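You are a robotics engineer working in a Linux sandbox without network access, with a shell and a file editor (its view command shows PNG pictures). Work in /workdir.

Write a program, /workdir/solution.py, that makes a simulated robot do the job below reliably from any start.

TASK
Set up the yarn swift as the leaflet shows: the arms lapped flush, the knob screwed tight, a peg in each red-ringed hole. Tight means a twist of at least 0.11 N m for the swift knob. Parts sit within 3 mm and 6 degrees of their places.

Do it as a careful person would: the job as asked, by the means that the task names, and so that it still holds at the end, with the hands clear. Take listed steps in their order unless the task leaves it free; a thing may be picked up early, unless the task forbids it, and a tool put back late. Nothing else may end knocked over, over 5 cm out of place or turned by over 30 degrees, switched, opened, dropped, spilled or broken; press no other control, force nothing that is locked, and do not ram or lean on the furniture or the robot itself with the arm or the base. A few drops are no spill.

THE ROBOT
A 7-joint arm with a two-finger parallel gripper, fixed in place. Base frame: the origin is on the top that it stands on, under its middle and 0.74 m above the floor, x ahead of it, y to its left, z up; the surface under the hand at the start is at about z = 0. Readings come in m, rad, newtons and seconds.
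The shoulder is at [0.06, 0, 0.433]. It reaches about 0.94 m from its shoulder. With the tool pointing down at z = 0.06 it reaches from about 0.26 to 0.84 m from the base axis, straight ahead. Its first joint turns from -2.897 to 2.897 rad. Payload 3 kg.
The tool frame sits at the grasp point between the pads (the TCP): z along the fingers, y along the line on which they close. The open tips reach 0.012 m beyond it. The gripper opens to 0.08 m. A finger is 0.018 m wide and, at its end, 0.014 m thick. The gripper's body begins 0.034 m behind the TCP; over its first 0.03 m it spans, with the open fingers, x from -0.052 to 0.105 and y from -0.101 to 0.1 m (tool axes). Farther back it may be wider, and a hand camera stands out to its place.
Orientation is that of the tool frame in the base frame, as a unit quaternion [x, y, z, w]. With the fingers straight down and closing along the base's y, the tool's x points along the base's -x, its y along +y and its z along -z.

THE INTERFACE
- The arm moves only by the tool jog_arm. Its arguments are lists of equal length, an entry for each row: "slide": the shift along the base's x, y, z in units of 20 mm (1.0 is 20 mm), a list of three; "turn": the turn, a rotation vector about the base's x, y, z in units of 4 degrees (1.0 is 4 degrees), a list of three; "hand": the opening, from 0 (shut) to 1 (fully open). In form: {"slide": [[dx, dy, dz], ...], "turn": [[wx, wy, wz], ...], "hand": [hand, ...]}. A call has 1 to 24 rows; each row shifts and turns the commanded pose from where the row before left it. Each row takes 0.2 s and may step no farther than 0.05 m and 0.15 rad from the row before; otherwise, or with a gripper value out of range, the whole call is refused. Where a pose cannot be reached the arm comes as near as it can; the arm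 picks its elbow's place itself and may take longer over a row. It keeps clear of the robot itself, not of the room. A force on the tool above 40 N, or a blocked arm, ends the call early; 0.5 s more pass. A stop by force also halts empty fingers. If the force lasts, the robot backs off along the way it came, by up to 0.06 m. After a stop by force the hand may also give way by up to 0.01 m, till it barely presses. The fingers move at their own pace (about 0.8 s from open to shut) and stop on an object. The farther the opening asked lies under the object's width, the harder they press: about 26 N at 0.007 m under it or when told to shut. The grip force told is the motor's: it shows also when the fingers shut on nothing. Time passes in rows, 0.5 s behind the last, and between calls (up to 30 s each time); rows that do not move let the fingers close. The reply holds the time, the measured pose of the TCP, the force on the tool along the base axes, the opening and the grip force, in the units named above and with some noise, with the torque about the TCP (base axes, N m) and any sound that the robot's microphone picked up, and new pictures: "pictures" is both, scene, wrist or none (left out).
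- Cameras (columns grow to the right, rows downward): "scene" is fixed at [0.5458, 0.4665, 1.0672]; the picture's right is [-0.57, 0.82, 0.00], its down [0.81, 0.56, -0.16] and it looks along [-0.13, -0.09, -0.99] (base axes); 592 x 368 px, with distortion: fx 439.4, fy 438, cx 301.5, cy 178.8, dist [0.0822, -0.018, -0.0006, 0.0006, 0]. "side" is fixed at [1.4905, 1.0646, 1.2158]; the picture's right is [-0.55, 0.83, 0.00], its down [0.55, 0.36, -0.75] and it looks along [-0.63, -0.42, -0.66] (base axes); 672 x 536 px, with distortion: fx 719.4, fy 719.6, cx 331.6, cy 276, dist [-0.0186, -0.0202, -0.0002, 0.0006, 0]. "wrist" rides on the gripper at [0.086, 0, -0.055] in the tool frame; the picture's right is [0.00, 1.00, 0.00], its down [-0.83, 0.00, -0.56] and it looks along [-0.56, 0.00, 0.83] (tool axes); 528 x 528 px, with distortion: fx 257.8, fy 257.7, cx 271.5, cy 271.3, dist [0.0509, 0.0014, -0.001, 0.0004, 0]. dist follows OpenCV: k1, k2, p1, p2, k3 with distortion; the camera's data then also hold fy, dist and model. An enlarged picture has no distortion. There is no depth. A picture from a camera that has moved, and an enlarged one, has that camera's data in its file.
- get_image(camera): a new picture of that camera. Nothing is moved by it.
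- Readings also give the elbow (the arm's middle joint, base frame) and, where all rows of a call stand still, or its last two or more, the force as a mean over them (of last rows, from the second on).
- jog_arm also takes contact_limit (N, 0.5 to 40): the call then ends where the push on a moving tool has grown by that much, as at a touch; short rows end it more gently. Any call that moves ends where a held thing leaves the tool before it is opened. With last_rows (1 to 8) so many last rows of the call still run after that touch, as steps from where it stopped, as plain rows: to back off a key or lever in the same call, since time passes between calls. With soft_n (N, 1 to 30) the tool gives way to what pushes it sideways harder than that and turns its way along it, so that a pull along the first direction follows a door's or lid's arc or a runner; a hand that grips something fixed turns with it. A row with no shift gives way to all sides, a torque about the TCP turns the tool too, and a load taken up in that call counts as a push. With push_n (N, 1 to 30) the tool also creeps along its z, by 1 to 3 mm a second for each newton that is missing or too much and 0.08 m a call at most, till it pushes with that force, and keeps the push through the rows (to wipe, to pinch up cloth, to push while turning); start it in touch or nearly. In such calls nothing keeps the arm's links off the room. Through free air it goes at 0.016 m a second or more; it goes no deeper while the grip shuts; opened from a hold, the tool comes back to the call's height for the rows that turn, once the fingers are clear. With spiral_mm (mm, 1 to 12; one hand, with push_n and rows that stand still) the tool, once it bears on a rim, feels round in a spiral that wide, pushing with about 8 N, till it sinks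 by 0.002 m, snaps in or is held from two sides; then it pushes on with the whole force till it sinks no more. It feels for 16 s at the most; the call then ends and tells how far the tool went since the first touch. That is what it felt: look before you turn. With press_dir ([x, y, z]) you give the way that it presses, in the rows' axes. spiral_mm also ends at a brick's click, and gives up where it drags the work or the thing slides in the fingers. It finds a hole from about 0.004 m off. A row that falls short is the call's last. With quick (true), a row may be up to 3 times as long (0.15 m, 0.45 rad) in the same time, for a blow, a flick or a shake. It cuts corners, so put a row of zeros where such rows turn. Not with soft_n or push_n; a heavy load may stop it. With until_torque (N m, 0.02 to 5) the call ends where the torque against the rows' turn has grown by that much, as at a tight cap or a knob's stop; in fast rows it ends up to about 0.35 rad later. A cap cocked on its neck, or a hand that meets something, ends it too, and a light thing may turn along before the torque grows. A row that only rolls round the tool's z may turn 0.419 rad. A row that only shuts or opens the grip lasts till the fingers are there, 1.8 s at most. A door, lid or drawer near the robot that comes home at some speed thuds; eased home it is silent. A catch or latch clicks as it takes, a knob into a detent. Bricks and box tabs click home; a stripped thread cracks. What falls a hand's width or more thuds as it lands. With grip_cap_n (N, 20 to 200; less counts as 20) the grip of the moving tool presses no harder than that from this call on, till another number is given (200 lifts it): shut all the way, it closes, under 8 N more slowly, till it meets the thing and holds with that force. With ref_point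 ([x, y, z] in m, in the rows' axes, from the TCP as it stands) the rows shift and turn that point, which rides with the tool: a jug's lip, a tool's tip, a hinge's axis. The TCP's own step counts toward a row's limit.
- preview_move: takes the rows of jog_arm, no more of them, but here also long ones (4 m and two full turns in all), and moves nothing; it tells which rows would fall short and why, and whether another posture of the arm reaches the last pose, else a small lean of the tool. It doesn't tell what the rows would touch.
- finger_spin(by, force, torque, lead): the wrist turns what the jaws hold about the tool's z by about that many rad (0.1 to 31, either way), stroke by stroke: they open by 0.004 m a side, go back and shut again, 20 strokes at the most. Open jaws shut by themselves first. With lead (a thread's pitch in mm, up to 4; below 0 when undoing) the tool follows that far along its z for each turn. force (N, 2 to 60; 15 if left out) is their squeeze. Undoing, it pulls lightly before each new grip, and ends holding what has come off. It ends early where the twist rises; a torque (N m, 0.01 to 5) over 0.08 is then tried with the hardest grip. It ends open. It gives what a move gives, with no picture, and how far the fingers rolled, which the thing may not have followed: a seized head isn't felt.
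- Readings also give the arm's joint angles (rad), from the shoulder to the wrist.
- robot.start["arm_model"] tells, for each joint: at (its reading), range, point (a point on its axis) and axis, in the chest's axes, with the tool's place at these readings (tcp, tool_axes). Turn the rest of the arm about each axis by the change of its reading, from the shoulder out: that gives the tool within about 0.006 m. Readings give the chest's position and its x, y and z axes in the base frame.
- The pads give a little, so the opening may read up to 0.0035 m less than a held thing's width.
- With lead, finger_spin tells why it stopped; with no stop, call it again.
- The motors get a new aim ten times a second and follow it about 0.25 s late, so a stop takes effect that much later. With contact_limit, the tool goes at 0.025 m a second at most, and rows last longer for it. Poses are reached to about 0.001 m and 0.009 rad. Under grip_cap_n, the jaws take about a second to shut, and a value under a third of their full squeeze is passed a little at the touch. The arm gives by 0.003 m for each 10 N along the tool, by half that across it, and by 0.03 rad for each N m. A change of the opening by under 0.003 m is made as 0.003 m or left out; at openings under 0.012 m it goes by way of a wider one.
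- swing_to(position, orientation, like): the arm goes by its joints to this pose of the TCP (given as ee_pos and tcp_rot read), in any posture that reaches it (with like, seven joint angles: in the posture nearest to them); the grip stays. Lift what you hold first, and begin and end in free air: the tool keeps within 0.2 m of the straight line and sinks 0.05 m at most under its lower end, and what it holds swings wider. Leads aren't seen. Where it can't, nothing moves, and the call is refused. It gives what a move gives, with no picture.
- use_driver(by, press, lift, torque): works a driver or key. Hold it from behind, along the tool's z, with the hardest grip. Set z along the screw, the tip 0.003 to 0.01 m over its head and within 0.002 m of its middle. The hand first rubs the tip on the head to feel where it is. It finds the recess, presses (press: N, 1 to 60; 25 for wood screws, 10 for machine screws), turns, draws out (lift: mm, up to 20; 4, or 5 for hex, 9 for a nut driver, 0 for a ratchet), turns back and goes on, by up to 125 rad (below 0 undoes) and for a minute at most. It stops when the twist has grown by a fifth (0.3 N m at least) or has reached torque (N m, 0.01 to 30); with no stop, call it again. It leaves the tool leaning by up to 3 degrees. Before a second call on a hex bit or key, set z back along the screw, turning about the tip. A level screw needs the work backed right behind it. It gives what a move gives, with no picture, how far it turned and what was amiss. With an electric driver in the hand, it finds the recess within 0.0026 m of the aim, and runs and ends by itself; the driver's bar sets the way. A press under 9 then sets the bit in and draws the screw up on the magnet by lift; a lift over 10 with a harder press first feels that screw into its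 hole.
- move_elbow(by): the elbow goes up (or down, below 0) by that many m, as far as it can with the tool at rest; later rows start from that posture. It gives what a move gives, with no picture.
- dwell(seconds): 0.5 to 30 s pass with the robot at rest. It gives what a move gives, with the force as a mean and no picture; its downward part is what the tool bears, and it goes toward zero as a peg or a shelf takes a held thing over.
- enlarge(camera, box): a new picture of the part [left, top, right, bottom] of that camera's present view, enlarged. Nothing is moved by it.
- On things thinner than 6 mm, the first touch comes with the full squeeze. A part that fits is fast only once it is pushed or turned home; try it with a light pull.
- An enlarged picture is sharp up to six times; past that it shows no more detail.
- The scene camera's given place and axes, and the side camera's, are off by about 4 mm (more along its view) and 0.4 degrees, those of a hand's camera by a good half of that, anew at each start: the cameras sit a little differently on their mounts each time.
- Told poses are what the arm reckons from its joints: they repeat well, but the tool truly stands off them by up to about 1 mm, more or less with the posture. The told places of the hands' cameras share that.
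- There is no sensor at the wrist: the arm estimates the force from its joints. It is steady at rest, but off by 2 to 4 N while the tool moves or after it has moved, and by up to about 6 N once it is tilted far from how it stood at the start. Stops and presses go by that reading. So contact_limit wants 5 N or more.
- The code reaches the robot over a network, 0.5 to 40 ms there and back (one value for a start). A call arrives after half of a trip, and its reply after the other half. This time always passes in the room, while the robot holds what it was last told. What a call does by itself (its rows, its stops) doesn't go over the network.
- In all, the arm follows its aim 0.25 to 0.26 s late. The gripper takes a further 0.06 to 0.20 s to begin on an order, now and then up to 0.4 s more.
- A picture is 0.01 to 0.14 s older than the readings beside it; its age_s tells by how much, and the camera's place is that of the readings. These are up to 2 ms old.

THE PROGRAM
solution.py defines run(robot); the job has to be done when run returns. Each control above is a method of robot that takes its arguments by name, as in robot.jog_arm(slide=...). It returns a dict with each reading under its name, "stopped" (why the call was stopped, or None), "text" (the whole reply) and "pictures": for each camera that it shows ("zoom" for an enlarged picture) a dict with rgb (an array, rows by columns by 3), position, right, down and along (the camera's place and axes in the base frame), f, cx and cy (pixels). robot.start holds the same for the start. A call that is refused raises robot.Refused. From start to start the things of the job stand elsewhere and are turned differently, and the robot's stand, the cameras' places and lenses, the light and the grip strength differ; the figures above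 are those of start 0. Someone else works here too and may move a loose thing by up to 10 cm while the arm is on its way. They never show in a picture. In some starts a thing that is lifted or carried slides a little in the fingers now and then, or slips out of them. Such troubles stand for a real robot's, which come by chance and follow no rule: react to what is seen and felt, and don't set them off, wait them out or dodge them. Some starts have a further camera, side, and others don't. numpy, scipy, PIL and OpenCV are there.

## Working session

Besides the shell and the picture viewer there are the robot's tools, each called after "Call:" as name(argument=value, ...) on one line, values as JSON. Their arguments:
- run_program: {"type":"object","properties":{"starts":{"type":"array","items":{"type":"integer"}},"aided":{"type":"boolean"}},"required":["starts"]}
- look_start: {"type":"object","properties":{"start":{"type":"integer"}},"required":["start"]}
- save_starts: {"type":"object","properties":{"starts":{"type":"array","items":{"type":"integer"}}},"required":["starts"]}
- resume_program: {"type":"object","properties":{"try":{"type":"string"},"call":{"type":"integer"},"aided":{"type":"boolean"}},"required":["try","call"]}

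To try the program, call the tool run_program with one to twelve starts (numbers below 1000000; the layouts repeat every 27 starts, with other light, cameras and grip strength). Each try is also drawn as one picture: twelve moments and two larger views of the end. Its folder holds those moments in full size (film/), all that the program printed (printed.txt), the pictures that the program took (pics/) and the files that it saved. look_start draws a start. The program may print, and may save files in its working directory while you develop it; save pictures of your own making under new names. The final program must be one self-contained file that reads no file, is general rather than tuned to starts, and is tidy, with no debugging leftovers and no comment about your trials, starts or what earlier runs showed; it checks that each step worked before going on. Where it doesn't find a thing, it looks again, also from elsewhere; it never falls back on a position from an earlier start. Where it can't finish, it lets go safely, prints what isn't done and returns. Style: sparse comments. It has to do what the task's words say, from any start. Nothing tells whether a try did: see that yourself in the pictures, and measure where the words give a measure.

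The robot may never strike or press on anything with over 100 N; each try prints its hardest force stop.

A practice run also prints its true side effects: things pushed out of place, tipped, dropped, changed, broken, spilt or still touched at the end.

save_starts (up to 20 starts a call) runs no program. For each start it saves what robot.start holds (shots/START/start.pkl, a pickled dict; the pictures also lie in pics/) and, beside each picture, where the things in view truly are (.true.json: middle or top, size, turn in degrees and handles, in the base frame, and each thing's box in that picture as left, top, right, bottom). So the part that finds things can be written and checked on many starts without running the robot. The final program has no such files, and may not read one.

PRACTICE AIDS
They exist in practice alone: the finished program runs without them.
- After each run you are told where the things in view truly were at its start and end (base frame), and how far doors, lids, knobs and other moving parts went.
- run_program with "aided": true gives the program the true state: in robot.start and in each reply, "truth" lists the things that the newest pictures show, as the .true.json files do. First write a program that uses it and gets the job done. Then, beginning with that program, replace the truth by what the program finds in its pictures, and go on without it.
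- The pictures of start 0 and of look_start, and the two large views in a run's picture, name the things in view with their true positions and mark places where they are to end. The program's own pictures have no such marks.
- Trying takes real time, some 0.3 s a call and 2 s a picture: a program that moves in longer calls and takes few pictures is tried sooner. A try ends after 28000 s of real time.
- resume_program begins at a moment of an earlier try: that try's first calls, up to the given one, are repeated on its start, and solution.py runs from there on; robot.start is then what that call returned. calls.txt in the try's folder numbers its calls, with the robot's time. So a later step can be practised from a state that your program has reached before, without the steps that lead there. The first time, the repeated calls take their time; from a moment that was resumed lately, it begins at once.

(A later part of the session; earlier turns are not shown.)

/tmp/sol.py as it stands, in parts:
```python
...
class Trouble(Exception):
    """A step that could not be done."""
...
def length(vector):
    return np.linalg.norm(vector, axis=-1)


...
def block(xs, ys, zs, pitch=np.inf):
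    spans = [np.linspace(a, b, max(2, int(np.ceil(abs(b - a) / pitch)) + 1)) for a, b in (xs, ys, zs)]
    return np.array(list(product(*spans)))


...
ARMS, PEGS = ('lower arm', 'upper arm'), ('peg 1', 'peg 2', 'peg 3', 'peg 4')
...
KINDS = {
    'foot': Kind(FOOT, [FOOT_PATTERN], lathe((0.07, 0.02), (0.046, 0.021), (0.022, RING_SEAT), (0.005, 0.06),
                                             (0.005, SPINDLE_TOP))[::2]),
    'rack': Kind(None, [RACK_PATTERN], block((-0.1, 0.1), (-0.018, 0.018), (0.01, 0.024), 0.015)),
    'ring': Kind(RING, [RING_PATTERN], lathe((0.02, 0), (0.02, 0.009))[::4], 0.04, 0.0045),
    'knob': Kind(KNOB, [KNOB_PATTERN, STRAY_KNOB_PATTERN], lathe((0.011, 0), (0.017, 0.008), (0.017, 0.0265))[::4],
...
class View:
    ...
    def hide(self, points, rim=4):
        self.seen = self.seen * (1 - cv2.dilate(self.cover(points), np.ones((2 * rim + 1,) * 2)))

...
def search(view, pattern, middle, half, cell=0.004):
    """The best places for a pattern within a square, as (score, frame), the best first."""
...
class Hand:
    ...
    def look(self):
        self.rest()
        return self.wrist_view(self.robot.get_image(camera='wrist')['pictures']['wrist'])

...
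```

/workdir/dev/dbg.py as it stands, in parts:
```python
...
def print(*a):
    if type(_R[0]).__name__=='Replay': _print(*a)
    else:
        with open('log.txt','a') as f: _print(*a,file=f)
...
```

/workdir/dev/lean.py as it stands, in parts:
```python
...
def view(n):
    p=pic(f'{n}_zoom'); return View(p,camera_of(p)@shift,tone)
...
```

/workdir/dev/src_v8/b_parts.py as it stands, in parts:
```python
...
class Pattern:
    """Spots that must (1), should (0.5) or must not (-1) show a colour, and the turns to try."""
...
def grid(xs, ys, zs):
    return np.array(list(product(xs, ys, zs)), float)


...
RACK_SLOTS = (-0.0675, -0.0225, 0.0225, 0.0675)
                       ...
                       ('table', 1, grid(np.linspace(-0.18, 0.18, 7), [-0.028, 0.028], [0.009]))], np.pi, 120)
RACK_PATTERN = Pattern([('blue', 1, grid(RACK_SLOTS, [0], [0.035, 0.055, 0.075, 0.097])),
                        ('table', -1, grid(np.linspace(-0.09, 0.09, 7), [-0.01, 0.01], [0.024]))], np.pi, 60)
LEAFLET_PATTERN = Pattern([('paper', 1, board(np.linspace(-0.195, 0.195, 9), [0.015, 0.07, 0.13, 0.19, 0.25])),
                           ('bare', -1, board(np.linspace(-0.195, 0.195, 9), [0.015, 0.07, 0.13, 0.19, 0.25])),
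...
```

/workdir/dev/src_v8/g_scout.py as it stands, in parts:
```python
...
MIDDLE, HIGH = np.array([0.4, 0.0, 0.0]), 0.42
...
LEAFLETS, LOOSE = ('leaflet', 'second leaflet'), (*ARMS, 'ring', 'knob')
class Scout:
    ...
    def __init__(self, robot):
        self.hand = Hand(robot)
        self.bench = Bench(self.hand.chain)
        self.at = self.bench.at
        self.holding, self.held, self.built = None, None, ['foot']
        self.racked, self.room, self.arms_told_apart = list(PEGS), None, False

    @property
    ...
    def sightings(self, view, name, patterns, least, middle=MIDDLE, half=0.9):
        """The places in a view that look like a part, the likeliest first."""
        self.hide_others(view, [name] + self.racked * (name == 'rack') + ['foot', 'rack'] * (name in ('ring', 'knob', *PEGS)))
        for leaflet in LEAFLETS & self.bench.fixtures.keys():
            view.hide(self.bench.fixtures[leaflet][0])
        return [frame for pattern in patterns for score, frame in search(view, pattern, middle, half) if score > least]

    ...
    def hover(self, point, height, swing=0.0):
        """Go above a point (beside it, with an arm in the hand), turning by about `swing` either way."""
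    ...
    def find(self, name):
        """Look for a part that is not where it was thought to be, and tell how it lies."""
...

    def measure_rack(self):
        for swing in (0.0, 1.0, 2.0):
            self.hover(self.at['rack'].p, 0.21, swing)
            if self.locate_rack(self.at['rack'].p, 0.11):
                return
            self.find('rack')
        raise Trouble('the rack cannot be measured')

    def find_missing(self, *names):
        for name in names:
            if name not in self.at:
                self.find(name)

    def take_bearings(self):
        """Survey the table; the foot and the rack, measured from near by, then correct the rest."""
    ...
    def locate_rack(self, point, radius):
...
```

```bash
cd /workdir/dev; cat src/h_job.py
```

```text
# ---------------------------------------------------------------- handling

REGRASP, DRAG = 200.0, 600.0
SEATS = {'ring': RING_SEAT, 'lower arm': ARM_SEAT, 'upper arm': ARM_SEAT, 'knob': THREAD_START}
ENDS = (Frame(), upright((0, 0, 0), np.pi))
HOLES = tuple(product(ARMS, (-PEG_RADIUS, PEG_RADIUS)))


class Handler(Scout):
    """Gets each part into the fingers in a way that lets it be set on its seat."""

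    def __init__(self, robot):
        super().__init__(robot)
        self.angle, self.hole = 0.0, HOLES[0]

    def on_spindle(self, height, yaw=0.0):
        return upright(self.at['foot'].p + UP * height, yaw)

    def crossed(self, angle):
        """The bench as it will be with both arms on."""
        return self.bench.supposing({arm: self.on_spindle(ARM_SEAT, angle + k * np.pi / 2) for k, arm in enumerate(ARMS)})

    def seat(self, name, at):
        if name in PEGS:
            arm, x = self.hole
            return upright(at[arm]((x, 0, 0.018)) * FLAT + UP * (CROSS_TOP - TENON), bearing(at[arm].R[:, 0]))
        return self.on_spindle(SEATS[name], bearing(at[ARMS[0]].R[:, 1]) if name == ARMS[1] else self.angle)

    def seated(self, name, frame):
        return length(frame.p - self.seat(name, self.at).p) < (0.005 if name in PEGS else 0.003) and frame.R[2, 2] > np.cos(0.1)

    def find(self, name):
        """A part that was last over its seat may have fallen onto it."""
        if name in self.at and KINDS[name].width:
            seat = self.seat(name, self.at)
            if length((self.at[name].p - seat.p) * FLAT) < 0.03 and self.identify(name, [seat, Frame(UP * 0.009) @ seat]):
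                return
        super().find(name)

    def plan(self, bench, name):
        """The cost and the number of the best grasp, counting the placing that follows from it."""
        kind, frame = KINDS[name], bench.at[name]
        poses, sequels = grasps(kind, frame), {}
        costs = bench.grasp_costs(name) + 0.2 * abs(poses[:, 3] - self.hand.pose[3])
        for k in np.flatnonzero(costs < min(costs.min() + REGRASP, BLOCKED)):
            held = gripped(kind, poses[k], frame)
            tilt = round(upright_tilt(held), 1)
            if tilt not in sequels:
                sequels[tilt] = min(bench.placing_costs(name, held, self.seat(name, bench.at)).min(),
                                    REGRASP + 100 * abs(tilt) * (name not in ARMS))
            costs[k] += sequels[tilt]
        return costs.min(), np.argmin(costs)

    def pick(self, name):
        for _ in range(10):
            cost, choice = self.plan(self.bench, name)
            if cost >= REGRASP:
                self.inspect(name)
                self.spin_cross(lambda bench, _: min(self.plan(bench, name)[0], DRAG + bench.press_costs(name).min()))
                cost, choice = self.plan(self.bench, name)
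            if cost >= BLOCKED:
                self.drag(name)
            elif self.grasp(name, choice):
                return
        raise Trouble(f'the {name} could not be grasped')

    def grasp(self, name, choice):
        """Come down over a part, measuring it twice on the way, and take it by the chosen grasp.

        Returns False where the part turns out to lie otherwise than planned for.
        """
        kind, low = KINDS[name], 3 if name in PEGS else 2
        pose = grasps(kind, self.at[name])[choice]
        self.hand.asked = kind.opening
        self.travel(shaft(pose)[-1])
        for high in (True, False):
            seen = self.locate(name) or (not high and self.hidden(name))
            aim = grasps(kind, self.at[name])[choice]
            if (not seen or length((aim - pose) * [1, 1, 1, 0.1, 0]) > 0.012
                    or self.bench.approach_costs(aim[None], kind.opening, [name])[0] >= BLOCKED):
                break
            pose = aim
            if high and self.hand.feel(shaft(pose)[low:][::-1], 12):
                break
        else:
            self.hand.move(shaft(pose)[low], within=0.001)
            if self.take(name, pose):
                return True
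            seen = False
        self.hand.follow(shaft(pose)[-1:])
        if not seen:
            self.bench.failed.append(pose)
            self.find(name)
        return False

    def take(self, name, pose):
        """From just above the pose: go down, shut the fingers and lift. Returns whether they hold the part."""
        if not self.hand.feel([pose], 10):
            self.held = gripped(KINDS[name], self.hand.pose, self.at[name])
            self.shut_on(name)
        self.hand.rise()
        return self.holding is not None

    def shut_on(self, name):
        """Shut the fingers. Returns whether they hold the part; if not, they open again."""
        self.hand.grip(0.0)
        if abs(self.hand.opening - KINDS[name].width + 0.001) < 0.0025:
            self.hand.width, self.holding = self.hand.opening, name
            self.racked = [peg for peg in self.racked if peg != name]
            del self.at[name]
        else:
            self.hand.grip(KINDS[name].opening)
        return self.holding is not None

    def release(self, frame):
        name, self.holding = self.holding, None
        self.at[name] = frame
        if name in PEGS and self.held(KINDS[name].middle)[2] > 0.0085 and frame.R[2, 2] > 0.9:
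            self.wipe_off(name, frame.R[:, 0])
        else:
            self.hand.grip(KINDS[name].opening)
        self.hand.rise()

    def wipe_off(self, peg, along):
        """A peg whose head has slid down to the pads can cling to one; let its hole pull it off."""
        self.hand.grip(0.05)
        pose = self.hand.pose
        sides = pose + np.outer([0.016, -0.016], np.r_[along, 0, 0])
        for side in sides[self.bench.cost(sides, 0.05, [peg]) < BLOCKED]:
            self.hand.feel([side], 10)
        self.hand.follow([pose], step=0.008)

    def plan_drag(self, name):
        """The fingers' opening, whether they hook the part, their pose, and the pull that makes room for a grasp."""
        def outcome(pull):
            if self.bench.clearances(name, [Frame(pull * share) @ frame for share in (0.3, 0.6, 1)]).min() < 0.002:
                return BLOCKED
            after = self.bench.supposing({name: Frame(pull) @ frame})
            return (min(after.grasp_costs(name, TILTS[::3]).min(), REGRASP) + 40 * length(pull)
                    + 500 * cKDTree(self.spots()).query((frame(kind.centre) + pull) * FLAT)[0]
                    + 20 * (name in ARMS) * pull @ frame.R[:, 2] / length(pull))

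        kind, frame, spans = KINDS[name], self.at[name], (0.035, 0.07, 0.11)
        outcomes = {angle: [outcome(span * heading(angle)) for span in spans] for angle in AROUND[::3]}
        for hooked, opening in product((True, False) if name == 'knob' else (False,), (0.0, 0.08)):
            best = (BLOCKED / 3, None, None)
            for angle in outcomes:
                poses = presses(kind, frame, opening) - hooked * np.r_[0.036 * heading(angle) + 0.016 * UP, 0, 0]
                costs = self.bench.approach_costs(poses, opening, [] if hooked else [name])
                costs += 60 * hooked * abs(np.sin(2 * (poses[:, 3] - angle)))
                poses, costs = poses[np.argsort(costs)[:30]], np.sort(costs)[:30]
                for span, rest in zip(spans, outcomes[angle]):
                    shift = np.r_[(span + 0.01 * hooked) * heading(angle), 0, 0]
                    if rest + costs[0] / 3 < best[0]:
                        totals = rest + (costs + self.bench.cost(poses + shift / 2, opening, [name])
                                         + self.bench.approach_costs(poses + shift, opening, [name])) / 3
                        best = min(best, (totals.min(), poses[np.argmin(totals)], shift), key=lambda plan: plan[0])
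            if best[1] is not None:
                return opening, hooked, *best[1:]
        raise Trouble(f'there is no room to get at the {name}')

    def drag(self, name):
        """Draw a part along with a fingertip, set behind it or pressed on it; an arm on edge topples."""
        self.hand.asked, hooked, pose, shift = self.plan_drag(name)
        self.travel(shaft(pose)[-1])
        if not self.hand.feel(shaft(pose)[not hooked:][::-1], 12) and (hooked or self.hand.feel([raised(pose, -0.012)], 5)):
            start = raised(self.hand.pose, -0.0015)
            self.hand.follow([start], [start + shift], step=0.005, contact_limit=12 if hooked else 35)
            moved = (self.hand.pose - start)[:3] * FLAT - 0.01 * hooked * shift[:3] / length(shift)
            self.at[name] = Frame(moved) @ self.at[name]
            self.hand.follow([self.hand.pose - 0.004 * hooked * shift / length(shift)])
        self.hand.rise()
        self.hand.asked = KINDS[name].opening
        self.inspect(name)

    def spots(self):
        """Points of the table among which the parts were laid out."""
        points = grid(np.arange(-0.3, 0.9, 0.025), np.arange(-0.9, 0.9, 0.025), [0])
        return points[self.room.find_simplex(points[:, :2]) >= 0]

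    def free_places(self, bench, name, axes):
        """Spots and yaws at which a part, first turned to these axes, can lie clear of the others."""
        kind, spots = KINDS[name], self.spots()
        places = list(product(spots[bench.gap(spots) > 0.04], AROUND[::1 if name in ARMS else 3]))
        np.random.default_rng(0).shuffle(places)
        lying = [kind.lay(spot, turn(UP * yaw) @ axes) for spot, yaw in places]
        inside = [self.room.find_simplex(frame(kind.box * [0.9, 0, 1])[:, :2]).min() >= 0 for frame in lying]
        places = [place for place, good in zip(places, inside & (bench.clearances(name, lying) > 0.015)) if good][:800]
        if not places:
            raise Trouble(f'there is no room to put the {name} down')
        return places

    def best_place(self, name, costs, poses, sequel):
        """The number of the best of some well-spread cheap places, counting the cost of what follows."""
        best = (BLOCKED, None)
        for _ in range(10):
            k = np.argmin(costs)
            if costs[k] + 20 < best[0]:
                best = min(best, (costs[k] + sequel(k), k), key=lambda plan: plan[0])
            costs[length((poses - poses[k]) * [1, 1, 0, 0.05 * (name != 'knob'), 0]) < 0.06] = np.inf
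        if best[1] is None:
            raise Trouble(f'there is no room to put the {name} down')
        return best[1]

    def put_down(self):
        """Lay the held part on a free spot, as nearly upright as can be and ready for its next grasp."""
        def frames(tilt):
            return [kind.lay(spot, tool_axes([0, 0, 0, yaw, tilt]) @ self.held.R) for spot, yaw in places]

        name, kind = self.holding, KINDS[self.holding]
        wanted = wrap(upright_tilt(self.held) - kind.pitches)
        tilts = np.clip(wanted, -0.5, 0.85)
        rest = np.argmin(np.maximum(abs(wanted - tilts), 0.5))
        overturned = name in ARMS and rest > 0
        bench = self.crossed(self.angle) if name == 'knob' and ARMS[1] not in self.built else self.bench
        places = self.free_places(bench, name, tool_axes([0, 0, 0, 0, wanted[rest]]) @ self.held.R)
        lying = frames(wanted[rest])
        poses = poses_of([(frame @ self.held.inverse()).p for frame in frames(tilts[rest])],
                         np.array([yaw for _, yaw in places]), tilts[rest])
        costs = bench.approach_costs(poses, kind.opening, load=self.load) + 5 * length(poses[:, :3] - self.hand.pose[:3])
        if overturned:
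            costs += np.minimum(*(bench.turning_costs(hoist, [frame @ end for frame in lying]) for end in ENDS))
        choice = self.best_place(name, costs, poses,
                                 lambda k: 0 if overturned else self.plan(bench.supposing({name: lying[k]}), name)[0])
        self.travel(shaft(poses[choice])[-1])
        self.hand.feel([*shaft(poses[choice])[::-1], raised(poses[choice], -0.01)], 6)
        self.release(lying[choice])
        if kind.pitches[rest] or tilts[rest] != wanted[rest]:
            self.find(name)

    def plan_overturn(self, name):
        """The way that hoists an arm and the frame to lay it over into; None if it must be moved first."""
        def sequel(k):
            with suppress(Trouble):
                bench.route(way[-1], tops[k], KINDS[name].width, load, [])
                return self.plan(bench.supposing({name: beds[k]}), name)[0]
            return BLOCKED

        bench, ends = self.bench.without(name), [self.at[name] @ end for end in ENDS]
        costs = bench.turning_costs(hoist, ends)
        if costs.min() >= BLOCKED:
            return None
        way = hoist(ends[np.argmin(costs)])
        load = [(gripped(KINDS[name], way[0], self.at[name]), KINDS[name].box)]
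        beds = [upright(spot, yaw) for spot, yaw in self.free_places(bench, name, np.eye(3))]
        tops = np.array([lay_over(bed)[0] for bed in beds])
        costs = bench.turning_costs(lay_over, beds) + 5 * length((tops - way[-1]) * [1, 1, 1, 0.2, 0])
        return way, beds[self.best_place(name, costs, tops, sequel)]

    def overturn(self, name):
        """Turn an arm that lies with its notch the wrong way end over end, if it can be hoisted where it is."""
        self.inspect(name)
        plan = self.at[name].R[2, 2] < -0.9 and self.plan_overturn(name)
        if not plan:
            return
        way, bed = plan
        self.hand.asked = KINDS[name].opening
        self.travel(shaft(way[0])[-1])
        self.hand.move(shaft(way[0])[2], within=0.001)
        if self.take(name, way[0]):
            self.hand.follow(way[1:3], way[3:], step=0.02)
            way = lay_over(bed)
            self.travel(way[0])
            self.hand.follow(way[1:2], step=0.02)
            self.hand.feel(way[2:], 20)
            self.release(bed)
        self.inspect(name)


# ---------------------------------------------------------------- the job

class Job(Handler):
    """The steps of the leaflet."""

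    def plan_cross(self):
        """Choose the cross's turn that leaves most room for all later steps."""
        def placing(bench, name, seat):
            kind, frame = KINDS[name], Frame(MIDDLE)
            return min(bench.placing_costs(name, gripped(kind, grasps(kind, frame, [0.0])[0], frame), seat).min(), 60)

        plans = []
        for angle in np.arange(12) * np.pi / 24:
            bench = self.crossed(angle)
            total = min(bench.grasp_costs('knob', TILTS[::3]).min(), 15)
            for arm in ARMS:
                gap = bench.clearances(arm, [bench.at[arm]], ['foot', 'ring', *ARMS])[0]
                total += 3 * placing(bench, arm, bench.at[arm]) + crowding(gap / 3)
            total += sum(placing(bench, PEGS[0], bench.at[arm] @ Frame((x, 0, 0.003))) for arm, x in HOLES)
            for yaw in (angle, angle + np.pi / 2):
                half_built = self.bench.supposing({ARMS[0]: self.on_spindle(ARM_SEAT, yaw)})
                plans.append((total + min(half_built.grasp_costs(ARMS[1], TILTS[:5]).min(), 60), yaw))
        self.angle = min(plans)[1]

    def prepare_cross(self):
        """Tell the arms apart, choose the cross's turn, and move the knob away if that would shut it in."""
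        if not self.holding:
            self.inspect(ARMS[0])
            self.plan_cross()
            if self.crossed(self.angle).grasp_costs('knob').min() < self.bench.grasp_costs('knob').min() + 15:
                return True
            self.pick('knob')
        self.put_down()
        return True

    def measure_seat(self, name):
        if name in PEGS:
            arm, x = self.hole
            return self.measure_cross(arm, (x, 0, 0.018))
        return self.measure_foot() and (name != ARMS[1] or self.measure_cross(ARMS[0]))

    def insert(self):
        """Lower the held part onto its seat, aiming by the wrist camera.

        Returns False where the way that it is held leaves no room for that.
        """
        name, kind = self.holding, KINDS[self.holding]
        depth = TENON + 0.004 if name in PEGS else SPINDLE_TOP - SEATS[name]
        lift = 0.02 if name in ARMS else 0.0
        for _ in range(8):
            seat = self.seat(name, self.at)
            poses, costs = placings(kind, self.held, seat), self.bench.placing_costs(name, self.held, seat)
            if name in PEGS:
                costs += 3 * abs(np.sin(poses[:, 3] - bearing(seat.R[:, 0])))
            choice = np.argmin(costs + 0.2 * abs(poses[:, 3] - self.hand.pose[3]))
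            if costs[choice] >= BLOCKED:
                return False
            self.travel(within_reach(raised(poses[choice], depth + 0.014 + lift)))
            self.measure_held()
            if lift or abs(upright_tilt(self.held) - poses[choice, 4]) > 0.1:
                lift = 0.0
                continue
            if not self.measure_seat(name):
                self.bench.failed.append(poses[choice])
                self.find_swift()
                if name == ARMS[0]:
                    self.plan_cross()
                continue
            pose = placings(kind, self.held, self.seat(name, self.at))[choice]
            if length((pose - poses[choice]) * [1, 1, 1, 0.1, 0.1]) > 0.012:
                continue
            self.hand.move(raised(pose, depth + 0.004), step=0.01, within=0.0004)
            for force in (6, 8):
                self.hand.feel([raised(pose, -0.004)], force)
                if self.hand.pose[2] - pose[2] < 0.0035:
                    return True
            self.bench.failed.append(pose)
            self.hand.follow([raised(pose, depth + 0.014)], step=0.01)
        return False

    def bring(self, name):
        """Fetch a part and lower it onto its seat. Returns whether it is there, still held."""
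        if not self.holding:
            if name in ARMS and self.at[name].R[2, 2] < -0.9:
                self.overturn(name)
            self.pick(name)
        if self.insert():
            return True
        self.put_down()
        return False

    def leave(self):
        """Let go of the held part and see where it then lies, unless it clings to the fingers."""
        name, peg = self.holding, self.holding in PEGS
        seat = self.seat(name, self.at)
        self.release(seat)
        views = [self.hand.zoom(seat.p + UP * (0.05 if peg else 0.01), 0.06)] + [self.hand.look() for _ in range(name in ARMS)]
        for view in views:
            self.hide_others(view, [name], seat.p[2] + (0.025 if peg else 0.004))
        shape = SEATED_PEG if peg else KINDS[name].shape
        frame, quality, _ = fit(views, shape, seat, [0.0007, 0.0007, 0.005, 0.03, 0.03, 0.03], 0.006)
        if (quality < 0.5 or not self.seated(name, frame)) and not self.shut_on(name):
            self.find_swift()
            self.find(name)

    def mount(self, *names):
        """Seat the one of these parts that is easiest to take. Returns whether one is seen on its seat."""
        def seated():
            return [name for name in names if name in self.at and self.seated(name, self.at[name])]

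        def easiest():
            return min(names, key=lambda name: self.bench.grasp_costs(name, TILTS[::3]).min())

        if not seated() and self.bring(self.holding or easiest()):
            self.leave()
        self.built += seated()
        return bool(seated())

    def screw_on(self):
        """Bring the knob and screw it down the whole thread, from a square grasp on the spindle's axis."""
        if not self.bring('knob'):
            return False
        kind, pose, seat = KINDS['knob'], self.hand.pose, self.seat('knob', self.at)
        square = np.r_[grasps(kind, seat, [0.0])[0, :3], pose[3], 0]
        self.hand.width, self.holding, self.at['knob'] = 0.0, None, seat
        if length((pose - square) * [1, 1, 0.5, 0, 0.06]) > 0.002:
            self.hand.grip(kind.opening)
            self.hand.move(square, step=0.008, within=0.0005)
        travel, thread = 0.0, THREAD_START - KNOB_SEAT
        for _ in range(5):
            reply = self.hand.robot.finger_spin(by=25, force=15, torque=KNOB_TORQUE, lead=THREAD_PITCH * 1000)
            self.hand.note(reply, touch=True)
            travel += THREAD_PITCH * reply['fingers rolled'] / (2 * np.pi)
            tight = 'torque asked for' in (reply['stopped'] or '')
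            if tight or not travel:
                break
        self.hand.grip(kind.opening)
        self.hand.rise()
        if not tight:
            self.find('knob')
            return False
        if travel < 0.85 * thread:
            raise Trouble('the knob jams before it is down')
        self.at['knob'] = self.on_spindle(KNOB_SEAT)
        self.built.append('knob')
        return True

    def persist(self, step, *names):
        """Repeat a step until it has worked; after a mishap, first see where things are now."""
        self.bench.failed.clear()
        for _ in range(10):
            try:
                if step(*names):
                    return
            except Mishap as mishap:
                print(f'Trying again: {mishap}')
                self.hand.rise()
                if self.holding and not self.hand.width:
                    name, self.holding = self.holding, None
                    self.hand.grip(KINDS[name].opening)
                    self.at[name] = upright((tool_frame(self.hand.pose) @ self.held)(KINDS[name].centre) * FLAT)
                    self.find(name)
                self.find_swift()
        raise Trouble('a step failed again and again')

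    def work(self):
        self.take_bearings()
        self.persist(self.mount, 'ring')
        self.persist(self.prepare_cross)
        for arm in ARMS:
            self.persist(self.mount, arm)
        self.persist(self.screw_on)
        for self.hole in HOLES:
            self.persist(self.mount, *(peg for peg in PEGS if peg not in self.built))

    def stand_down(self):
        """Let go of anything still held, and take the hand away."""
        with suppress(Trouble, self.hand.robot.Refused):
            if self.holding and self.hand.width:
                self.put_down()
        with suppress(Trouble, self.hand.robot.Refused):
            if self.holding and self.hand.width:
                self.hand.feel([raised(self.hand.pose, -self.hand.pose[2])], 6)
        with suppress(Trouble, self.hand.robot.Refused):
            self.holding = None
            self.hand.grip(max(self.hand.asked, min(self.hand.opening + 0.019, 0.08)))
            self.hand.rise()
            self.hover(self.hand.pose[:3], 0.35)


def run(robot):
    job = Job(robot)
    try:
        job.work()
    except (Trouble, robot.Refused) as trouble:
        missing = [name for name in (*SEATS, *PEGS) if name not in job.built]
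        print(f'Not done: {trouble}. Not fitted: {", ".join(missing)}.')
    job.stand_down()
```

```bash
cd /workdir/dev; cat z2.py; cat /tmp/z2a.out; cat ov4.py; cat x_flip.py; cat dbg.py; cat s.sh; diff src_v8/h_job.py src/h_job.py
```

```text
from snap import *
import time,glob,sys
class Stop(Exception): pass
cases={}
for q in sorted(glob.glob('/workdir/runs/0[5-9]*/states.pkl')):
    run=q.split('/')[-2]; lay=int(run.split('start')[1])%27
    if not os.path.exists(q.replace('states.pkl','log.txt')): continue
    t=open(q.replace('states.pkl','log.txt')).read()
    if 'survey' not in t[:40]: continue
    import re
    for arm in ARMS:
        m=re.search(r"> pick\['"+arm+r"'\] #(\d+)",t)
        if m: cases[lay,arm]=(run,int(m.group(1)))
rng=np.random.default_rng(1); part=int(sys.argv[1])
for (lay,name),(run,n) in sorted(cases.items())[part::2]:
    j=snap(run,n); kind=KINDS[name]; home=j.at[name]; out=[]
    for trial in range(2):
        for _ in range(200):
            p=home.p+(j.at['foot'].p-home.p)*rng.uniform(0,.7)*trial+rng.normal(0,.03,3)*trial
            frame=upright(p*FLAT,bearing(home.R[:,0])+rng.normal(0,.4)*trial)@OVERTURNED
            if j.bench.clearances(name,[frame])[0]>0.003: break
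        j.at[name]=frame; j.holding=None; t0=time.process_time(); res=''
        try:
            plan=j.plan_overturn(name)
            if not plan:
                res='move'
                c,k=j.plan(j.bench,name)
                if c>=BLOCKED: res='drag'
                else:
                    j.held=gripped(kind,grasps(kind,frame)[k],frame); j.holding=name; del j.at[name]
                    j.travel=lambda *a:0; j.hand.feel=lambda *a:0; j.find=lambda *a:0
                    def rel(f): j.at[name]=f; j.holding=None
                    j.release=rel; j.put_down(); plan=j.plan_overturn(name); res+='+ok' if plan else '+NONE'
            else: res='ok'
        except Trouble as e: res+=' FAIL'
        out.append(f'{res} {time.process_time()-t0:.0f}s')
    print(lay,name,out,flush=True)
0 lower arm ['ok 5s', 'move+ok 12s']
1 lower arm ['ok 4s', 'ok 4s']
2 lower arm ['move+ok 8s', 'move+ok 8s']
3 lower arm ['ok 4s', 'ok 4s']
4 lower arm ['move+ok 10s', 'move+ok 10s']
5 lower arm ['ok 6s', 'ok 6s']
6 lower arm ['ok 4s', 'move+ok 9s']
7 lower arm ['ok 5s', 'move+ok 11s']
8 lower arm ['ok 5s', 'ok 5s']
9 lower arm ['move+ok 8s', 'move+ok 8s']
10 lower arm ['ok 3s', 'drag 0s']
11 lower arm ['move+ok 10s', 'drag 0s']
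12 lower arm ['ok 6s', 'move+ok 14s']
from ov2 import *
BESIDE=grid(np.linspace(-0.08,0.08,5),[-0.06,-0.04,0.04,0.06],[0])
NEW=Pattern([('bluish', 1, grid(RACK_SLOTS, [0], [0.045, 0.065, 0.08, 0.097])),
             ('table', -1, grid(np.linspace(-0.09, 0.09, 7), [-0.01, 0.01], [0.024])),
             ('bluish', -1, BESIDE), ('table', 0.5, BESIDE)], np.pi, 60)
def one(key):
    j,view=overview(key); P=where(key,'rack'); seen=sample(view.seen,view.project(P*FLAT+grid([-.1,0,.1],[-.1,0,.1],[0.05]))[None]).min()>.9
    R=search(view,NEW,MIDDLE,0.9)
    good=[s for s,f in R if length((P-f.p)*FLAT).min()<.035]; bad=[(s,f.p[:2]) for s,f in R if length((P-f.p)*FLAT).min()>.12]
    return key,(max(good,default=0),*max(bad,default=(0,None),key=lambda b:b[0]),seen,length((P-R[0][1].p)*FLAT).min())
if __name__=='__main__':
    np.set_printoptions(precision=2,suppress=True)
    R=Pool(2).map(one,sorted(items),4)
    g=np.array([o[0] for k,o in R if o[3]]); b=np.array([o[1] for k,o in R])
    print(len(g),'true',np.percentile(g,[0,1,5,50]),'false',np.percentile(b,[50,95,99,100]),'err',np.percentile([o[4] for k,o in R if o[3]],[50,95,100])*1000)
    print(' '.join(f'{k[0][0]}{k[1]}:{o[0]:.2f}/{o[1]:.2f}{"" if o[3] else "h"}' for k,o in R if o[1]>.35 or (k[0]=='run' or o[3]) and o[0]<.75))

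def _w(s):
    s.take_bearings(); s.persist(s.mount,'ring'); s.persist(s.prepare_cross)
    a,b=ARMS; s.at[a],s.at[b]=s.at[b]@OVERTURNED,s.at[a]@OVERTURNED
    for arm in ARMS: s.persist(s.mount,arm)
_work=_w


# ---- dev harness
import pickle as _pk, os as _os, time as _time, traceback as _tb, functools as _ft
np.set_printoptions(precision=4, suppress=True, linewidth=200)
class _Rec:
    def __init__(s, robot):
        s.r=robot; s.start=robot.start; s.Refused=robot.Refused; s.n=0; s.f=open('log.pkl','wb'); s.put('start',{},robot.start); s.truth={}; s.t=0
    def put(s,name,kw,r):
        r=dict(r); r['pictures']={k:dict(v,rgb=cv2.imencode('.png',v['rgb'])[1]) for k,v in (r.get('pictures') or {}).items()}
        _pk.dump((name,kw,r),s.f); s.f.flush()
    def __getattr__(s,name):
        def call(**kw):
            r=getattr(s.r,name)(**kw); s.n+=1; s.put(name,kw,r); _note(s,name,kw,r); return r
        return call
def _note(s,name,kw,r):
    s.t=r.get('t',s.t)
    for t in r.get('truth') or []:
        o=s.truth.get(t['name'])
        if o and t['centre'][2]<.045 and t['name'] in('thrust ring','swift knob','swift foot') and length(np.subtract(o[0]['centre'],t['centre']))>.003 and o[0]['centre'][2]<.045: print(f'   #{s.n} MOVED',t['name'],o[0]['centre'],t['centre'])
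    for n in set(t['name'] for t in r.get('truth') or []): s.truth[n]=[t for t in r['truth'] if t['name']==n]
    odd=[l for l in r['text'].split('\n') if 'reach' in l]
    if r.get('stopped') or odd or name=='finger_spin': print(f'   #{s.n} t{s.t} {name}',r.get('ee_pos'),'F',r.get('wrist_force'),'op',r.get('opening'),str(r.get('stopped'))[:90],[o[:120] for o in odd],r.get('fingers rolled',''),r.get('joint angles') if odd else '')
_R=[None]; _D=[0]
_print=print
def print(*a):
    if type(_R[0]).__name__=='Replay': _print(*a)
    else:
        with open('log.txt','a') as f: _print(*a,file=f)
def _fr(f): return f'{np.round(f.p*1000,1)} y{np.degrees(bearing(f.R[:,0])):.1f} t{np.round(np.degrees(f.R[:2,2]),1)}'
def _trace(cls,name,after=None):
    old=getattr(cls,name)
    @_ft.wraps(old)
    def new(self,*a,**k):
        args=[x for x in a if isinstance(x,(str,float,int))]
        if not after: print(' '*_D[0]+f'> {name}{args} #{_R[0].n} t{_R[0].t}')
        _D[0]+=1
        try: r=old(self,*a,**k)
        finally: _D[0]-=1
        if after: print(' '*_D[0]+f'{name}{args} #{_R[0].n} ->',r if isinstance(r,(bool,np.bool_,float)) else '',after(self,*a))
        return r
    setattr(cls,name,new)
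_fit=fit; _Q=[]; _F=[0]
def fit(views,shape,guess,*a,**k):
    r=_fit(views,shape,guess,*a,**k); _Q.append(round(float(r[1]),2))
    _F[0]=r[0]
    if 'HOOK' in globals(): HOOK(views,shape,guess,r)
    return r
def _q():
    q=list(_Q); _Q.clear(); return f'q{q}'
def _near(f,key):
    T=[t for n,l in _R[0].truth.items() if key.split()[-1] in n or key.split()[0] in n for t in l if 'lantern' not in n]
    if not T: return ''
    t=min(T,key=lambda t:length((np.array(t['centre'])-f.p)[:2])); return f" truth {t['centre']} y{t['yaw']} t{t['tilt']}"
def _at(s,n): return (_fr(s.at[n])+_near(s.at[n],n) if n in s.at else 'none')+' '+_q()
for _n in ('survey','calibrate','pick','drag','put_down','insert','find','find_swift','screw_on','release','spin_cross','wipe_off','overturn','inspect','prepare_cross','mount','stand_down'): _trace(Job,_n)
_trace(Job,'survey',lambda s:''.join(f'\n    {n} {_fr(f)}' for n,f in s.at.items())+f'\n    fixtures {[(len(c),np.round(c.mean(0),2)) for c,m in list(s.bench.fixtures.values())[2:]]} '+_q())
_trace(Job,'calibrate',lambda s:f'{s.hand.wrist_shift.p*1000} {Rotation.from_matrix(s.hand.wrist_shift.R).as_rotvec()} '+_at(s,'foot'))
_trace(Job,'plan_cross',lambda s:f'{np.degrees(s.angle):.0f}')
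_trace(Job,'locate',lambda s,n:_at(s,n)+f' pose {s.hand.pose} q3 {s.hand.state["joint angles"][2]}')
_trace(Job,'measure_held',lambda s:f'{np.round(s.held.p*1000,1)} up {np.round(np.degrees(s.held.R[:2,2]),1)} '+_q()+f' pose {s.hand.pose} q3 {s.hand.state["joint angles"][2]}')
_trace(Job,'measure_foot',lambda s:_at(s,'foot'))
_trace(Job,'measure_cross',lambda s,n,*a:_at(s,n))
_trace(Job,'leave',lambda s,*n:_q()+' fit '+_fr(_F[0]))
_trace(Job,'identify',lambda s,n,g:(_fr(s.at[n])+f' up {s.at[n].R[:,2]}'+_near(s.at[n],n) if n in s.at else 'none')+f' q{max(_Q)}'+_q()[:0])
_trace(Job,'take_bearings',lambda s:f'scene {s.hand.scene_shift*1000} rack '+_at(s,'rack'))
_plan=Job.plan
def _pl(s,b,n):
    t=_time.process_time(); r=_plan(s,b,n)
    if b is s.bench: print(' '*_D[0]+f'plan {n} {r[0]:.1f} {grasps(KINDS[n],b.at[n])[r[1]]} cpu {_time.process_time()-t:.1f}')
    return r
Job.plan=_pl
_work=Job.work
def _wk(s):
    try: _work(s)
    except Exception as e:
        print(_tb.format_exc()[-600:]); _print(repr(e)[:200])
        for c in ('wrist','scene'): _R[0].get_image(camera=c)
        raise
Job.work=_wk
_run=run
def run(robot):
    _R[0]=robot if type(robot).__name__=='Replay' else _Rec(robot); t0=_time.process_time()
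    try: _run(_R[0])
    except Exception as e:
        print(_tb.format_exc()[-700:]); _print(repr(e))
        for c in ('wrist','scene'): _R[0].get_image(camera=c)
        print([(t['name'],t['centre'],t['tilt']) for l in _R[0].truth.values() for t in l if 'lantern' not in t['name']])
    print('calls',_R[0].n,'t',_R[0].t,'cpu',round(_time.process_time()-t0))
def _dump(j):
    fr=lambda f:f and (f.p,f.R)
    return dict(start={k:v for k,v in _R[0].start.items() if k!='pictures'},at={k:fr(f) for k,f in j.at.items()},fix=j.bench.fixtures,held=fr(j.held),plain={k:getattr(j,k) for k in ('holding','built','angle','racked','room','arms_told_apart','hole')},
          hand={k:getattr(j.hand,k) for k in ('scene_shift','tones','asked','width')},state={k:v for k,v in j.hand.state.items() if k!='pictures'},shift=fr(j.hand.wrist_shift),truth=_R[0].truth)
def _keep(name):
    old=getattr(Job,name)
    def new(s,*a):
        if type(_R[0]).__name__!='Replay':
            with open('states.pkl','ab') as f: _pk.dump((_R[0].n,name,_dump(s)),f)
        return old(s,*a)
    setattr(Job,name,new)
for _n in ('persist','pick','insert','put_down','drag','find','overturn'): _keep(_n)
python3 st.py $@ | sed 's/no-identify#[0-9]* /x/g; s/|peg [1-4]#[0-9]* /p/g; s/SLID#[0-9]*\[[^]]*\]/S/g; s/\[[0-9., -]*\]//g; s/inspect([a-z0-9 ]*)#[0-9]* //g; s/|ring#[0-9]*/R/g; s/|lower arm#[0-9]*/L/g; s/|upper arm#[0-9]*/U/g; s/|knob#[0-9]*/K/g; s/ t [0-9.]* cpu [0-9]*//; s/wipe_off(peg .)#[0-9]*/w/g' | cut -c1-500
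182a183,206
>     def free_places(self, bench, name, axes):
>         """Spots and yaws at which a part, first turned to these axes, can lie clear of the others."""
>         kind, spots = KINDS[name], self.spots()
>         places = list(product(spots[bench.gap(spots) > 0.04], AROUND[::1 if name in ARMS else 3]))
>         np.random.default_rng(0).shuffle(places)
>         lying = [kind.lay(spot, turn(UP * yaw) @ axes) for spot, yaw in places]
>         inside = [self.room.find_simplex(frame(kind.box * [0.9, 0, 1])[:, :2]).min() >= 0 for frame in lying]
>         places = [place for place, good in zip(places, inside & (bench.clearances(name, lying) > 0.015)) if good][:800]
>         if not places:
>             raise Trouble(f'there is no room to put the {name} down')
>         return places
> 
>     def best_place(self, name, costs, poses, sequel):
>         """The number of the best of some well-spread cheap places, counting the cost of what follows."""
>         best = (BLOCKED, None)
>         for _ in range(10):
>             k = np.argmin(costs)
>             if costs[k] + 20 < best[0]:
>                 best = min(best, (costs[k] + sequel(k), k), key=lambda plan: plan[0])
>             costs[length((poses - poses[k]) * [1, 1, 0, 0.05 * (name != 'knob'), 0]) < 0.06] = np.inf
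>         if best[1] is None:
>             raise Trouble(f'there is no room to put the {name} down')
>         return best[1]
> 
184a209,211
>         def frames(tilt):
>             return [kind.lay(spot, tool_axes([0, 0, 0, yaw, tilt]) @ self.held.R) for spot, yaw in places]
> 
191,202c218
<         spots = self.spots()
<         places = list(product(spots[bench.gap(spots) > 0.04], AROUND[::1 if name in ARMS else 3]))
<         np.random.default_rng(0).shuffle(places)
< 
<         def frames(tilt):
<             return [kind.lay(spot, tool_axes([0, 0, 0, yaw, tilt]) @ self.held.R) for spot, yaw in places]
< 
<         lying = frames(wanted[rest])
<         inside = [self.room.find_simplex(frame(kind.box * [0.9, 0, 1])[:, :2]).min() >= 0 for frame in lying]
<         places = [place for place, good in zip(places, inside & (bench.clearances(name, lying) > 0.015)) if good][:800]
<         if not places:
<             raise Trouble(f'there is no room to put the {name} down')
---
>         places = self.free_places(bench, name, tool_axes([0, 0, 0, 0, wanted[rest]]) @ self.held.R)
208,218c224,226
<             costs += np.minimum(*(self.somersault_costs(lying, end) for end in ENDS))
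<         best = (BLOCKED, None)
<         for _ in range(10):
<             k = np.argmin(costs)
<             if costs[k] + 20 < best[0]:
<                 best = min(best, (costs[k] + (0 if overturned else self.plan(bench.supposing({name: lying[k]}), name)[0]), k),
<                            key=lambda plan: plan[0])
<             costs[length((poses - poses[k]) * [1, 1, 0, 0.05 * (name != 'knob'), 0]) < 0.06] = np.inf
<         choice = best[1]
<         if choice is None:
<             raise Trouble(f'there is no room to put the {name} down')
---
>             costs += np.minimum(*(bench.turning_costs(hoist, [frame @ end for frame in lying]) for end in ENDS))
>         choice = self.best_place(name, costs, poses,
>                                  lambda k: 0 if overturned else self.plan(bench.supposing({name: lying[k]}), name)[0])
224,225d231
<         if overturned:
<             self.overturn(name)
227,231c233,250
<     def somersault_costs(self, frames, end):
<         ways = np.array([somersault(frame @ end) for frame in frames])
<         swing = np.vstack([(frame @ end)(grid(np.linspace(-0.42, 0.2, 12), [0], [0])) * FLAT + UP * 0.18 for frame in frames])
<         return (self.bench.cost(ways.reshape(-1, 5), 0.05, ARMS).reshape(len(frames), -1).max(1)
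<                 + crowding(self.bench.gap(swing) - 0.04).reshape(len(frames), -1).max(1))
---
>     def plan_overturn(self, name):
>         """The way that hoists an arm and the frame to lay it over into; None if it must be moved first."""
>         def sequel(k):
>             with suppress(Trouble):
>                 bench.route(way[-1], tops[k], KINDS[name].width, load, [])
>                 return self.plan(bench.supposing({name: beds[k]}), name)[0]
>             return BLOCKED
> 
>         bench, ends = self.bench.without(name), [self.at[name] @ end for end in ENDS]
>         costs = bench.turning_costs(hoist, ends)
>         if costs.min() >= BLOCKED:
>             return None
>         way = hoist(ends[np.argmin(costs)])
>         load = [(gripped(KINDS[name], way[0], self.at[name]), KINDS[name].box)]
>         beds = [upright(spot, yaw) for spot, yaw in self.free_places(bench, name, np.eye(3))]
>         tops = np.array([lay_over(bed)[0] for bed in beds])
>         costs = bench.turning_costs(lay_over, beds) + 5 * length((tops - way[-1]) * [1, 1, 1, 0.2, 0])
>         return way, beds[self.best_place(name, costs, tops, sequel)]
234c253
<         """Turn an arm that lies with its notch the wrong way end over end."""
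---
>         """Turn an arm that lies with its notch the wrong way end over end, if it can be hoisted where it is."""
236,238c255,256
<         frame = self.at[name]
<         cost, end = min(((self.somersault_costs([frame], end)[0], end) for end in ENDS), key=lambda plan: plan[0])
<         if frame.R[2, 2] > -0.9 or cost >= BLOCKED:
---
>         plan = self.at[name].R[2, 2] < -0.9 and self.plan_overturn(name)
>         if not plan:
240c258
<         way = somersault(frame @ end)
---
>         way, bed = plan
245,248c263,269
<             self.hand.follow(way[1:3], way[3:4], step=0.02)
<             self.hand.feel(way[4:], 20)
<             self.release(frame @ OVERTURNED)
<             self.inspect(name)
---
>             self.hand.follow(way[1:3], way[3:], step=0.02)
>             way = lay_over(bed)
>             self.travel(way[0])
>             self.hand.follow(way[1:2], step=0.02)
>             self.hand.feel(way[2:], 20)
>             self.release(bed)
>         self.inspect(name)
333a355,356
>             if name in ARMS and self.at[name].R[2, 2] < -0.9:
>                 self.overturn(name)
```

```bash
cd /workdir/dev; pkill -f z2.py; python3 - <<'E'
import re
p='src/b_parts.py'; s=open(p).read()
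old=s[s.index("RACK_PATTERN = "):s.index("LEAFLET_PATTERN = ")]
new='''BESIDE_RACK = grid(np.linspace(-0.08, 0.08, 5), [-0.06, -0.04, 0.04, 0.06], [0])
RACK_PATTERN = Pattern([('bluish', 1, grid(RACK_SLOTS, [0], [0.045, 0.065, 0.08, 0.097])),
                        ('table', -1, grid(np.linspace(-0.09, 0.09, 7), [-0.01, 0.01], [0.024])),
                        ('bluish', -1, BESIDE_RACK), ('table', 0.5, BESIDE_RACK)], np.pi, 60)
'''
open(p,'w').write(s.replace(old,new))
p='src/g_scout.py'; s=open(p).read()
s=s.replace('''    def measure_rack(self):
        for swing in (0.0, 1.0, 2.0):
            self.hover(self.at['rack'].p, 0.21, swing)
            if self.locate_rack(self.at['rack'].p, 0.11):
                return
            self.find('rack')
        raise Trouble('the rack cannot be measured')
''','''    def measure_rack(self):
        """Measure the rack from near by; what fails that from three sides only looks like it."""
        for _ in range(4):
            for swing in (0.0, 1.0, 2.0):
                self.find_missing('rack')
                point = self.at['rack'].p
                self.hover(point, 0.21, swing)
                if self.locate_rack(point, 0.11):
                    return
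                self.find('rack')
        raise Trouble('the rack cannot be measured')
''') if False else s
open(p,'w').write(s)
E
cat ov2.py; ls /workdir/runs | tail -30
```

```text
import sys,pickle,numpy as np,build
from multiprocessing import Pool
G=build.load(); globals().update(G)
items,truth=pickle.load(open('/tmp/ov.pkl','rb'))
KEY={'foot':'swift foot','rack':'yarn peg','ring':'thrust ring','knob':'swift knob','lower arm':'swift arm','upper arm':'swift arm'}
class Rb:
    def __init__(s,st): s.start=st
    def get_image(s,camera): return s.now
def overview(key):
    st,P=items[key]; r=Rb(st); j=Job(r); view=None
    for p in P:
        r.now=p; j.hand.state=dict(st,**{'joint angles':p['joint angles']}); o=j.hand.overview()
        if view is None: view=o
        else:
            fresh=o.seen>view.seen; view.rgb[fresh],view.seen[fresh]=o.rgb[fresh],1
    return j,view
def where(key,n):
    P=np.array(list(truth[key[1]%27][KEY[n]]))
    return (P.max(0)+P.min(0))[None]/2 if n=='rack' else P
def one(key):
    j,view=overview(key); j.note_leaflets(view); out={}
    for n in ('foot','rack','lower arm','upper arm','ring','knob'):
        P=where(key,n); seen=sample(view.seen,view.project(P)[None]).min()>.9
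        j.sightings(view,n,[],0)
        R=search(view,KINDS[n].patterns[0],MIDDLE,0.9)
        good=[s for s,f in R if length((P-f.p)*FLAT).min()<.035]; bad=[(s,f.p[:2]) for s,f in R if length((P-f.p)*FLAT).min()>.12]
        out[n]=(max(good,default=0),*max(bad,default=(0,None),key=lambda b:b[0]),seen)
        if R[0][0]>(0.45 if n in ARMS else 0.72): j.put(n,R[0][1])
    return key,out
if __name__=='__main__':
    np.set_printoptions(precision=2,suppress=True)
    R=Pool(2).map(one,sorted(items),4); pickle.dump(R,open('/tmp/ovr.pkl','wb'))
    for n in KEY:
        g=np.array([o[n][0] for k,o in R if o[n][3]]); b=np.array([o[n][1] for k,o in R])
        print(n,'true',np.percentile(g,[0,1,5,50]),'false',np.percentile(b,[50,95,99,100]))
        print('    ',' '.join(f'{k[0][0]}{k[1]}:{o[n][0]:.2f}/{o[n][1]:.2f}{"" if o[n][3] else "h"}' for k,o in R if o[n][1]>max(o[n][0]-.12,0.4 if n in ARMS else .62) or (o[n][3] and k[0]=='run' and o[n][0]<(0.5 if n in ARMS else .75))))
080_start278
080_start279
080_start2795
080_start280
080_start281
081_start282
081_start283
081_start284
081_start286
081_start287
081_start288
081_start289
081_start290
081_start291
081_start292
081_start293
082_start294
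082_start295
082_start296
082_start297
082_start298
082_start299
082_start312
082_start313
082_start314
082_start315
082_start316
082_start317
083_start298
083_start313
```

```bash
cd /workdir/dev; python3 - <<'E'
p='src/g_scout.py'; s=open(p).read()
a='''    def measure_rack(self):
        for swing in (0.0, 1.0, 2.0):
            self.hover(self.at['rack'].p, 0.21, swing)
            if self.locate_rack(self.at['rack'].p, 0.11):
                return
            self.find('rack')
'''
b='''    def measure_rack(self):
        """Measure the rack from near by; what fails that from three sides only looks like it."""
        for swing in (0.0, 1.0, 2.0) * 4:
            rack = self.at['rack']
            self.hover(rack.p, 0.21, swing)
            if self.locate_rack(rack.p, 0.11):
                return
            if swing == 2:
                self.false_racks.append(rack(block((-0.12, 0.12), (-0.04, 0.04), (0, 0.1))))
            self.find('rack')
'''
assert a in s; s=s.replace(a,b)
a='''        for leaflet in LEAFLETS & self.bench.fixtures.keys():
            view.hide(self.bench.fixtures[leaflet][0])
'''
b=a+'''        for body in self.false_racks * (name == 'rack'):
            view.hide(body)
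'''
assert a in s; s=s.replace(a,b)
a="        self.racked, self.room, self.arms_told_apart = list(PEGS), None, False\n"
b="        self.racked, self.false_racks = list(PEGS), []\n        self.room, self.arms_told_apart = None, False\n"
assert a in s; s=s.replace(a,b)
open(p,'w').write(s)
E
cat > x_rack.py <<'E'

def _w(s):
    s.take_bearings()
    print('NOW the wrist search')
    true=s.at['rack']
    for h,sw in ((0.3,0),(0.3,2.0),(HIGH,1.0)):
        s.hover(true.p+[0.08,0.05,0],h,sw); v=s.hand.look()
        s.sightings(v,'rack',[],0)
        print('wrist',h,[(round(float(c),2),round(1000*length(f.p-true.p))) for c,f in search(v,RACK_PATTERN,true.p,0.4)])
_work=_w
E
cat > x_oldrack.py <<'E'

KINDS['rack'].patterns=[Pattern([('blue', 1, grid(RACK_SLOTS, [0], [0.035, 0.055, 0.075, 0.097])),
                        ('table', -1, grid(np.linspace(-0.09, 0.09, 7), [-0.01, 0.01], [0.024]))], np.pi, 60)]
E
python3 build.py dbg.py x_rack.py
```

```text
1854 lines
```

Call:
run_program(starts=[313,5,17,22], aided=true)

```text
start 313: the program ran to its end; ended at 118 s after 95 calls; force stops 0; side effects: none; picture: runs/084_start313/film.png
truly, at the start (base frame, m): swift foot middle [0.538, -0.082, 0.041], turned -157.0 degrees; thrust ring middle [0.51, 0.091, 0.005], turned 142.0 degrees; swift arm middle [0.739, -0.226, 0.009], turned -152.0 degrees; swift arm middle [0.774, -0.386, 0.009], turned -129.0 degrees; yarn peg middle [0.43, 0.065, 0.057], turned 135.0 degrees; yarn peg middle [0.398, 0.097, 0.057], turned 135.0 degrees; yarn peg middle [0.366, 0.129, 0.057], turned 135.0 degrees; yarn peg middle [0.334, 0.161, 0.057], turned 135.0 degrees; swift knob middle [0.371, -0.014, 0.014], turned 42.0 degrees; leaflet middle [0.378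, -0.318, 0.133], turned 140.0 degrees
truly, at the end (base frame, m): swift foot middle [0.538, -0.082, 0.041], turned -157.0 degrees; thrust ring middle [0.51, 0.091, 0.005], turned 142.0 degrees; swift arm middle [0.739, -0.226, 0.009], turned -152.0 degrees; swift arm middle [0.774, -0.386, 0.009], turned -129.0 degrees; yarn peg middle [0.43, 0.065, 0.057], turned 135.0 degrees; yarn peg middle [0.398, 0.097, 0.057], turned 135.0 degrees; yarn peg middle [0.366, 0.129, 0.057], turned 135.0 degrees; yarn peg middle [0.334, 0.161, 0.057], turned 135.0 degrees; swift knob middle [0.371, -0.014, 0.014], turned 42.0 degrees; lantern cane middle [0.254, 0.353, 0.047], turned 135.0 degrees; lantern cane middle [0.281, 0.38, 0.047], turned 135.0 degrees; lantern cane middle [0.227, 0.326, 0.047], turned 135.0 degrees; lantern cane middle [0.308, 0.407, 0.047], turned 135.0 degrees; lantern cane middle [0.2, 0.299, 0.047], turned 135.0 degrees; lantern cane middle [0.173, 0.272, 0.047], turned 135.0 degrees

start 5: the program ran to its end; ended at 86 s after 66 calls; force stops 0; side effects: none; picture: runs/084_start5/film.png
truly, at the start (base frame, m): 
truly, at the end (base frame, m):

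start 17: the program ran to its end; ended at 97 s after 77 calls; force stops 0; side effects: none; picture: runs/084_start17/film.png
truly, at the start (base frame, m): 
truly, at the end (base frame, m):

start 22: the program ran to its end; ended at 91 s after 74 calls; force stops 0; side effects: none; picture: runs/084_start22/film.png
truly, at the start (base frame, m): swift foot middle [0.333, 0.249, 0.041], turned 135.0 degrees; thrust ring middle [0.502, 0.28, 0.005], turned 70.0 degrees; swift arm middle [0.652, 0.311, 0.009], turned -112.0 degrees; swift arm middle [0.787, 0.279, 0.009], turned -89.0 degrees; yarn peg middle [0.207, 0.3, 0.057], turned -180.0 degrees; yarn peg middle [0.162, 0.3, 0.057], turned -180.0 degrees; yarn peg middle [0.117, 0.3, 0.057], turned -180.0 degrees; yarn peg middle [0.072, 0.3, 0.057], turned -180.0 degrees; swift knob middle [0.383, 0.4, 0.014], turned -58.0 degrees; leaflet middle [0.44, -0.019, 0.133], turned -180.0 degrees
truly, at the end (base frame, m): swift foot middle [0.333, 0.249, 0.041], turned 135.0 degrees; thrust ring middle [0.502, 0.28, 0.005], turned 70.0 degrees; swift arm middle [0.652, 0.311, 0.009], turned -112.0 degrees; swift arm middle [0.787, 0.279, 0.009], turned -89.0 degrees; yarn peg middle [0.207, 0.3, 0.057], turned -180.0 degrees; yarn peg middle [0.162, 0.3, 0.057], turned -180.0 degrees; yarn peg middle [0.117, 0.3, 0.057], turned -180.0 degrees; yarn peg middle [0.072, 0.3, 0.057], turned -180.0 degrees; swift knob middle [0.383, 0.4, 0.014], turned -58.0 degrees
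```

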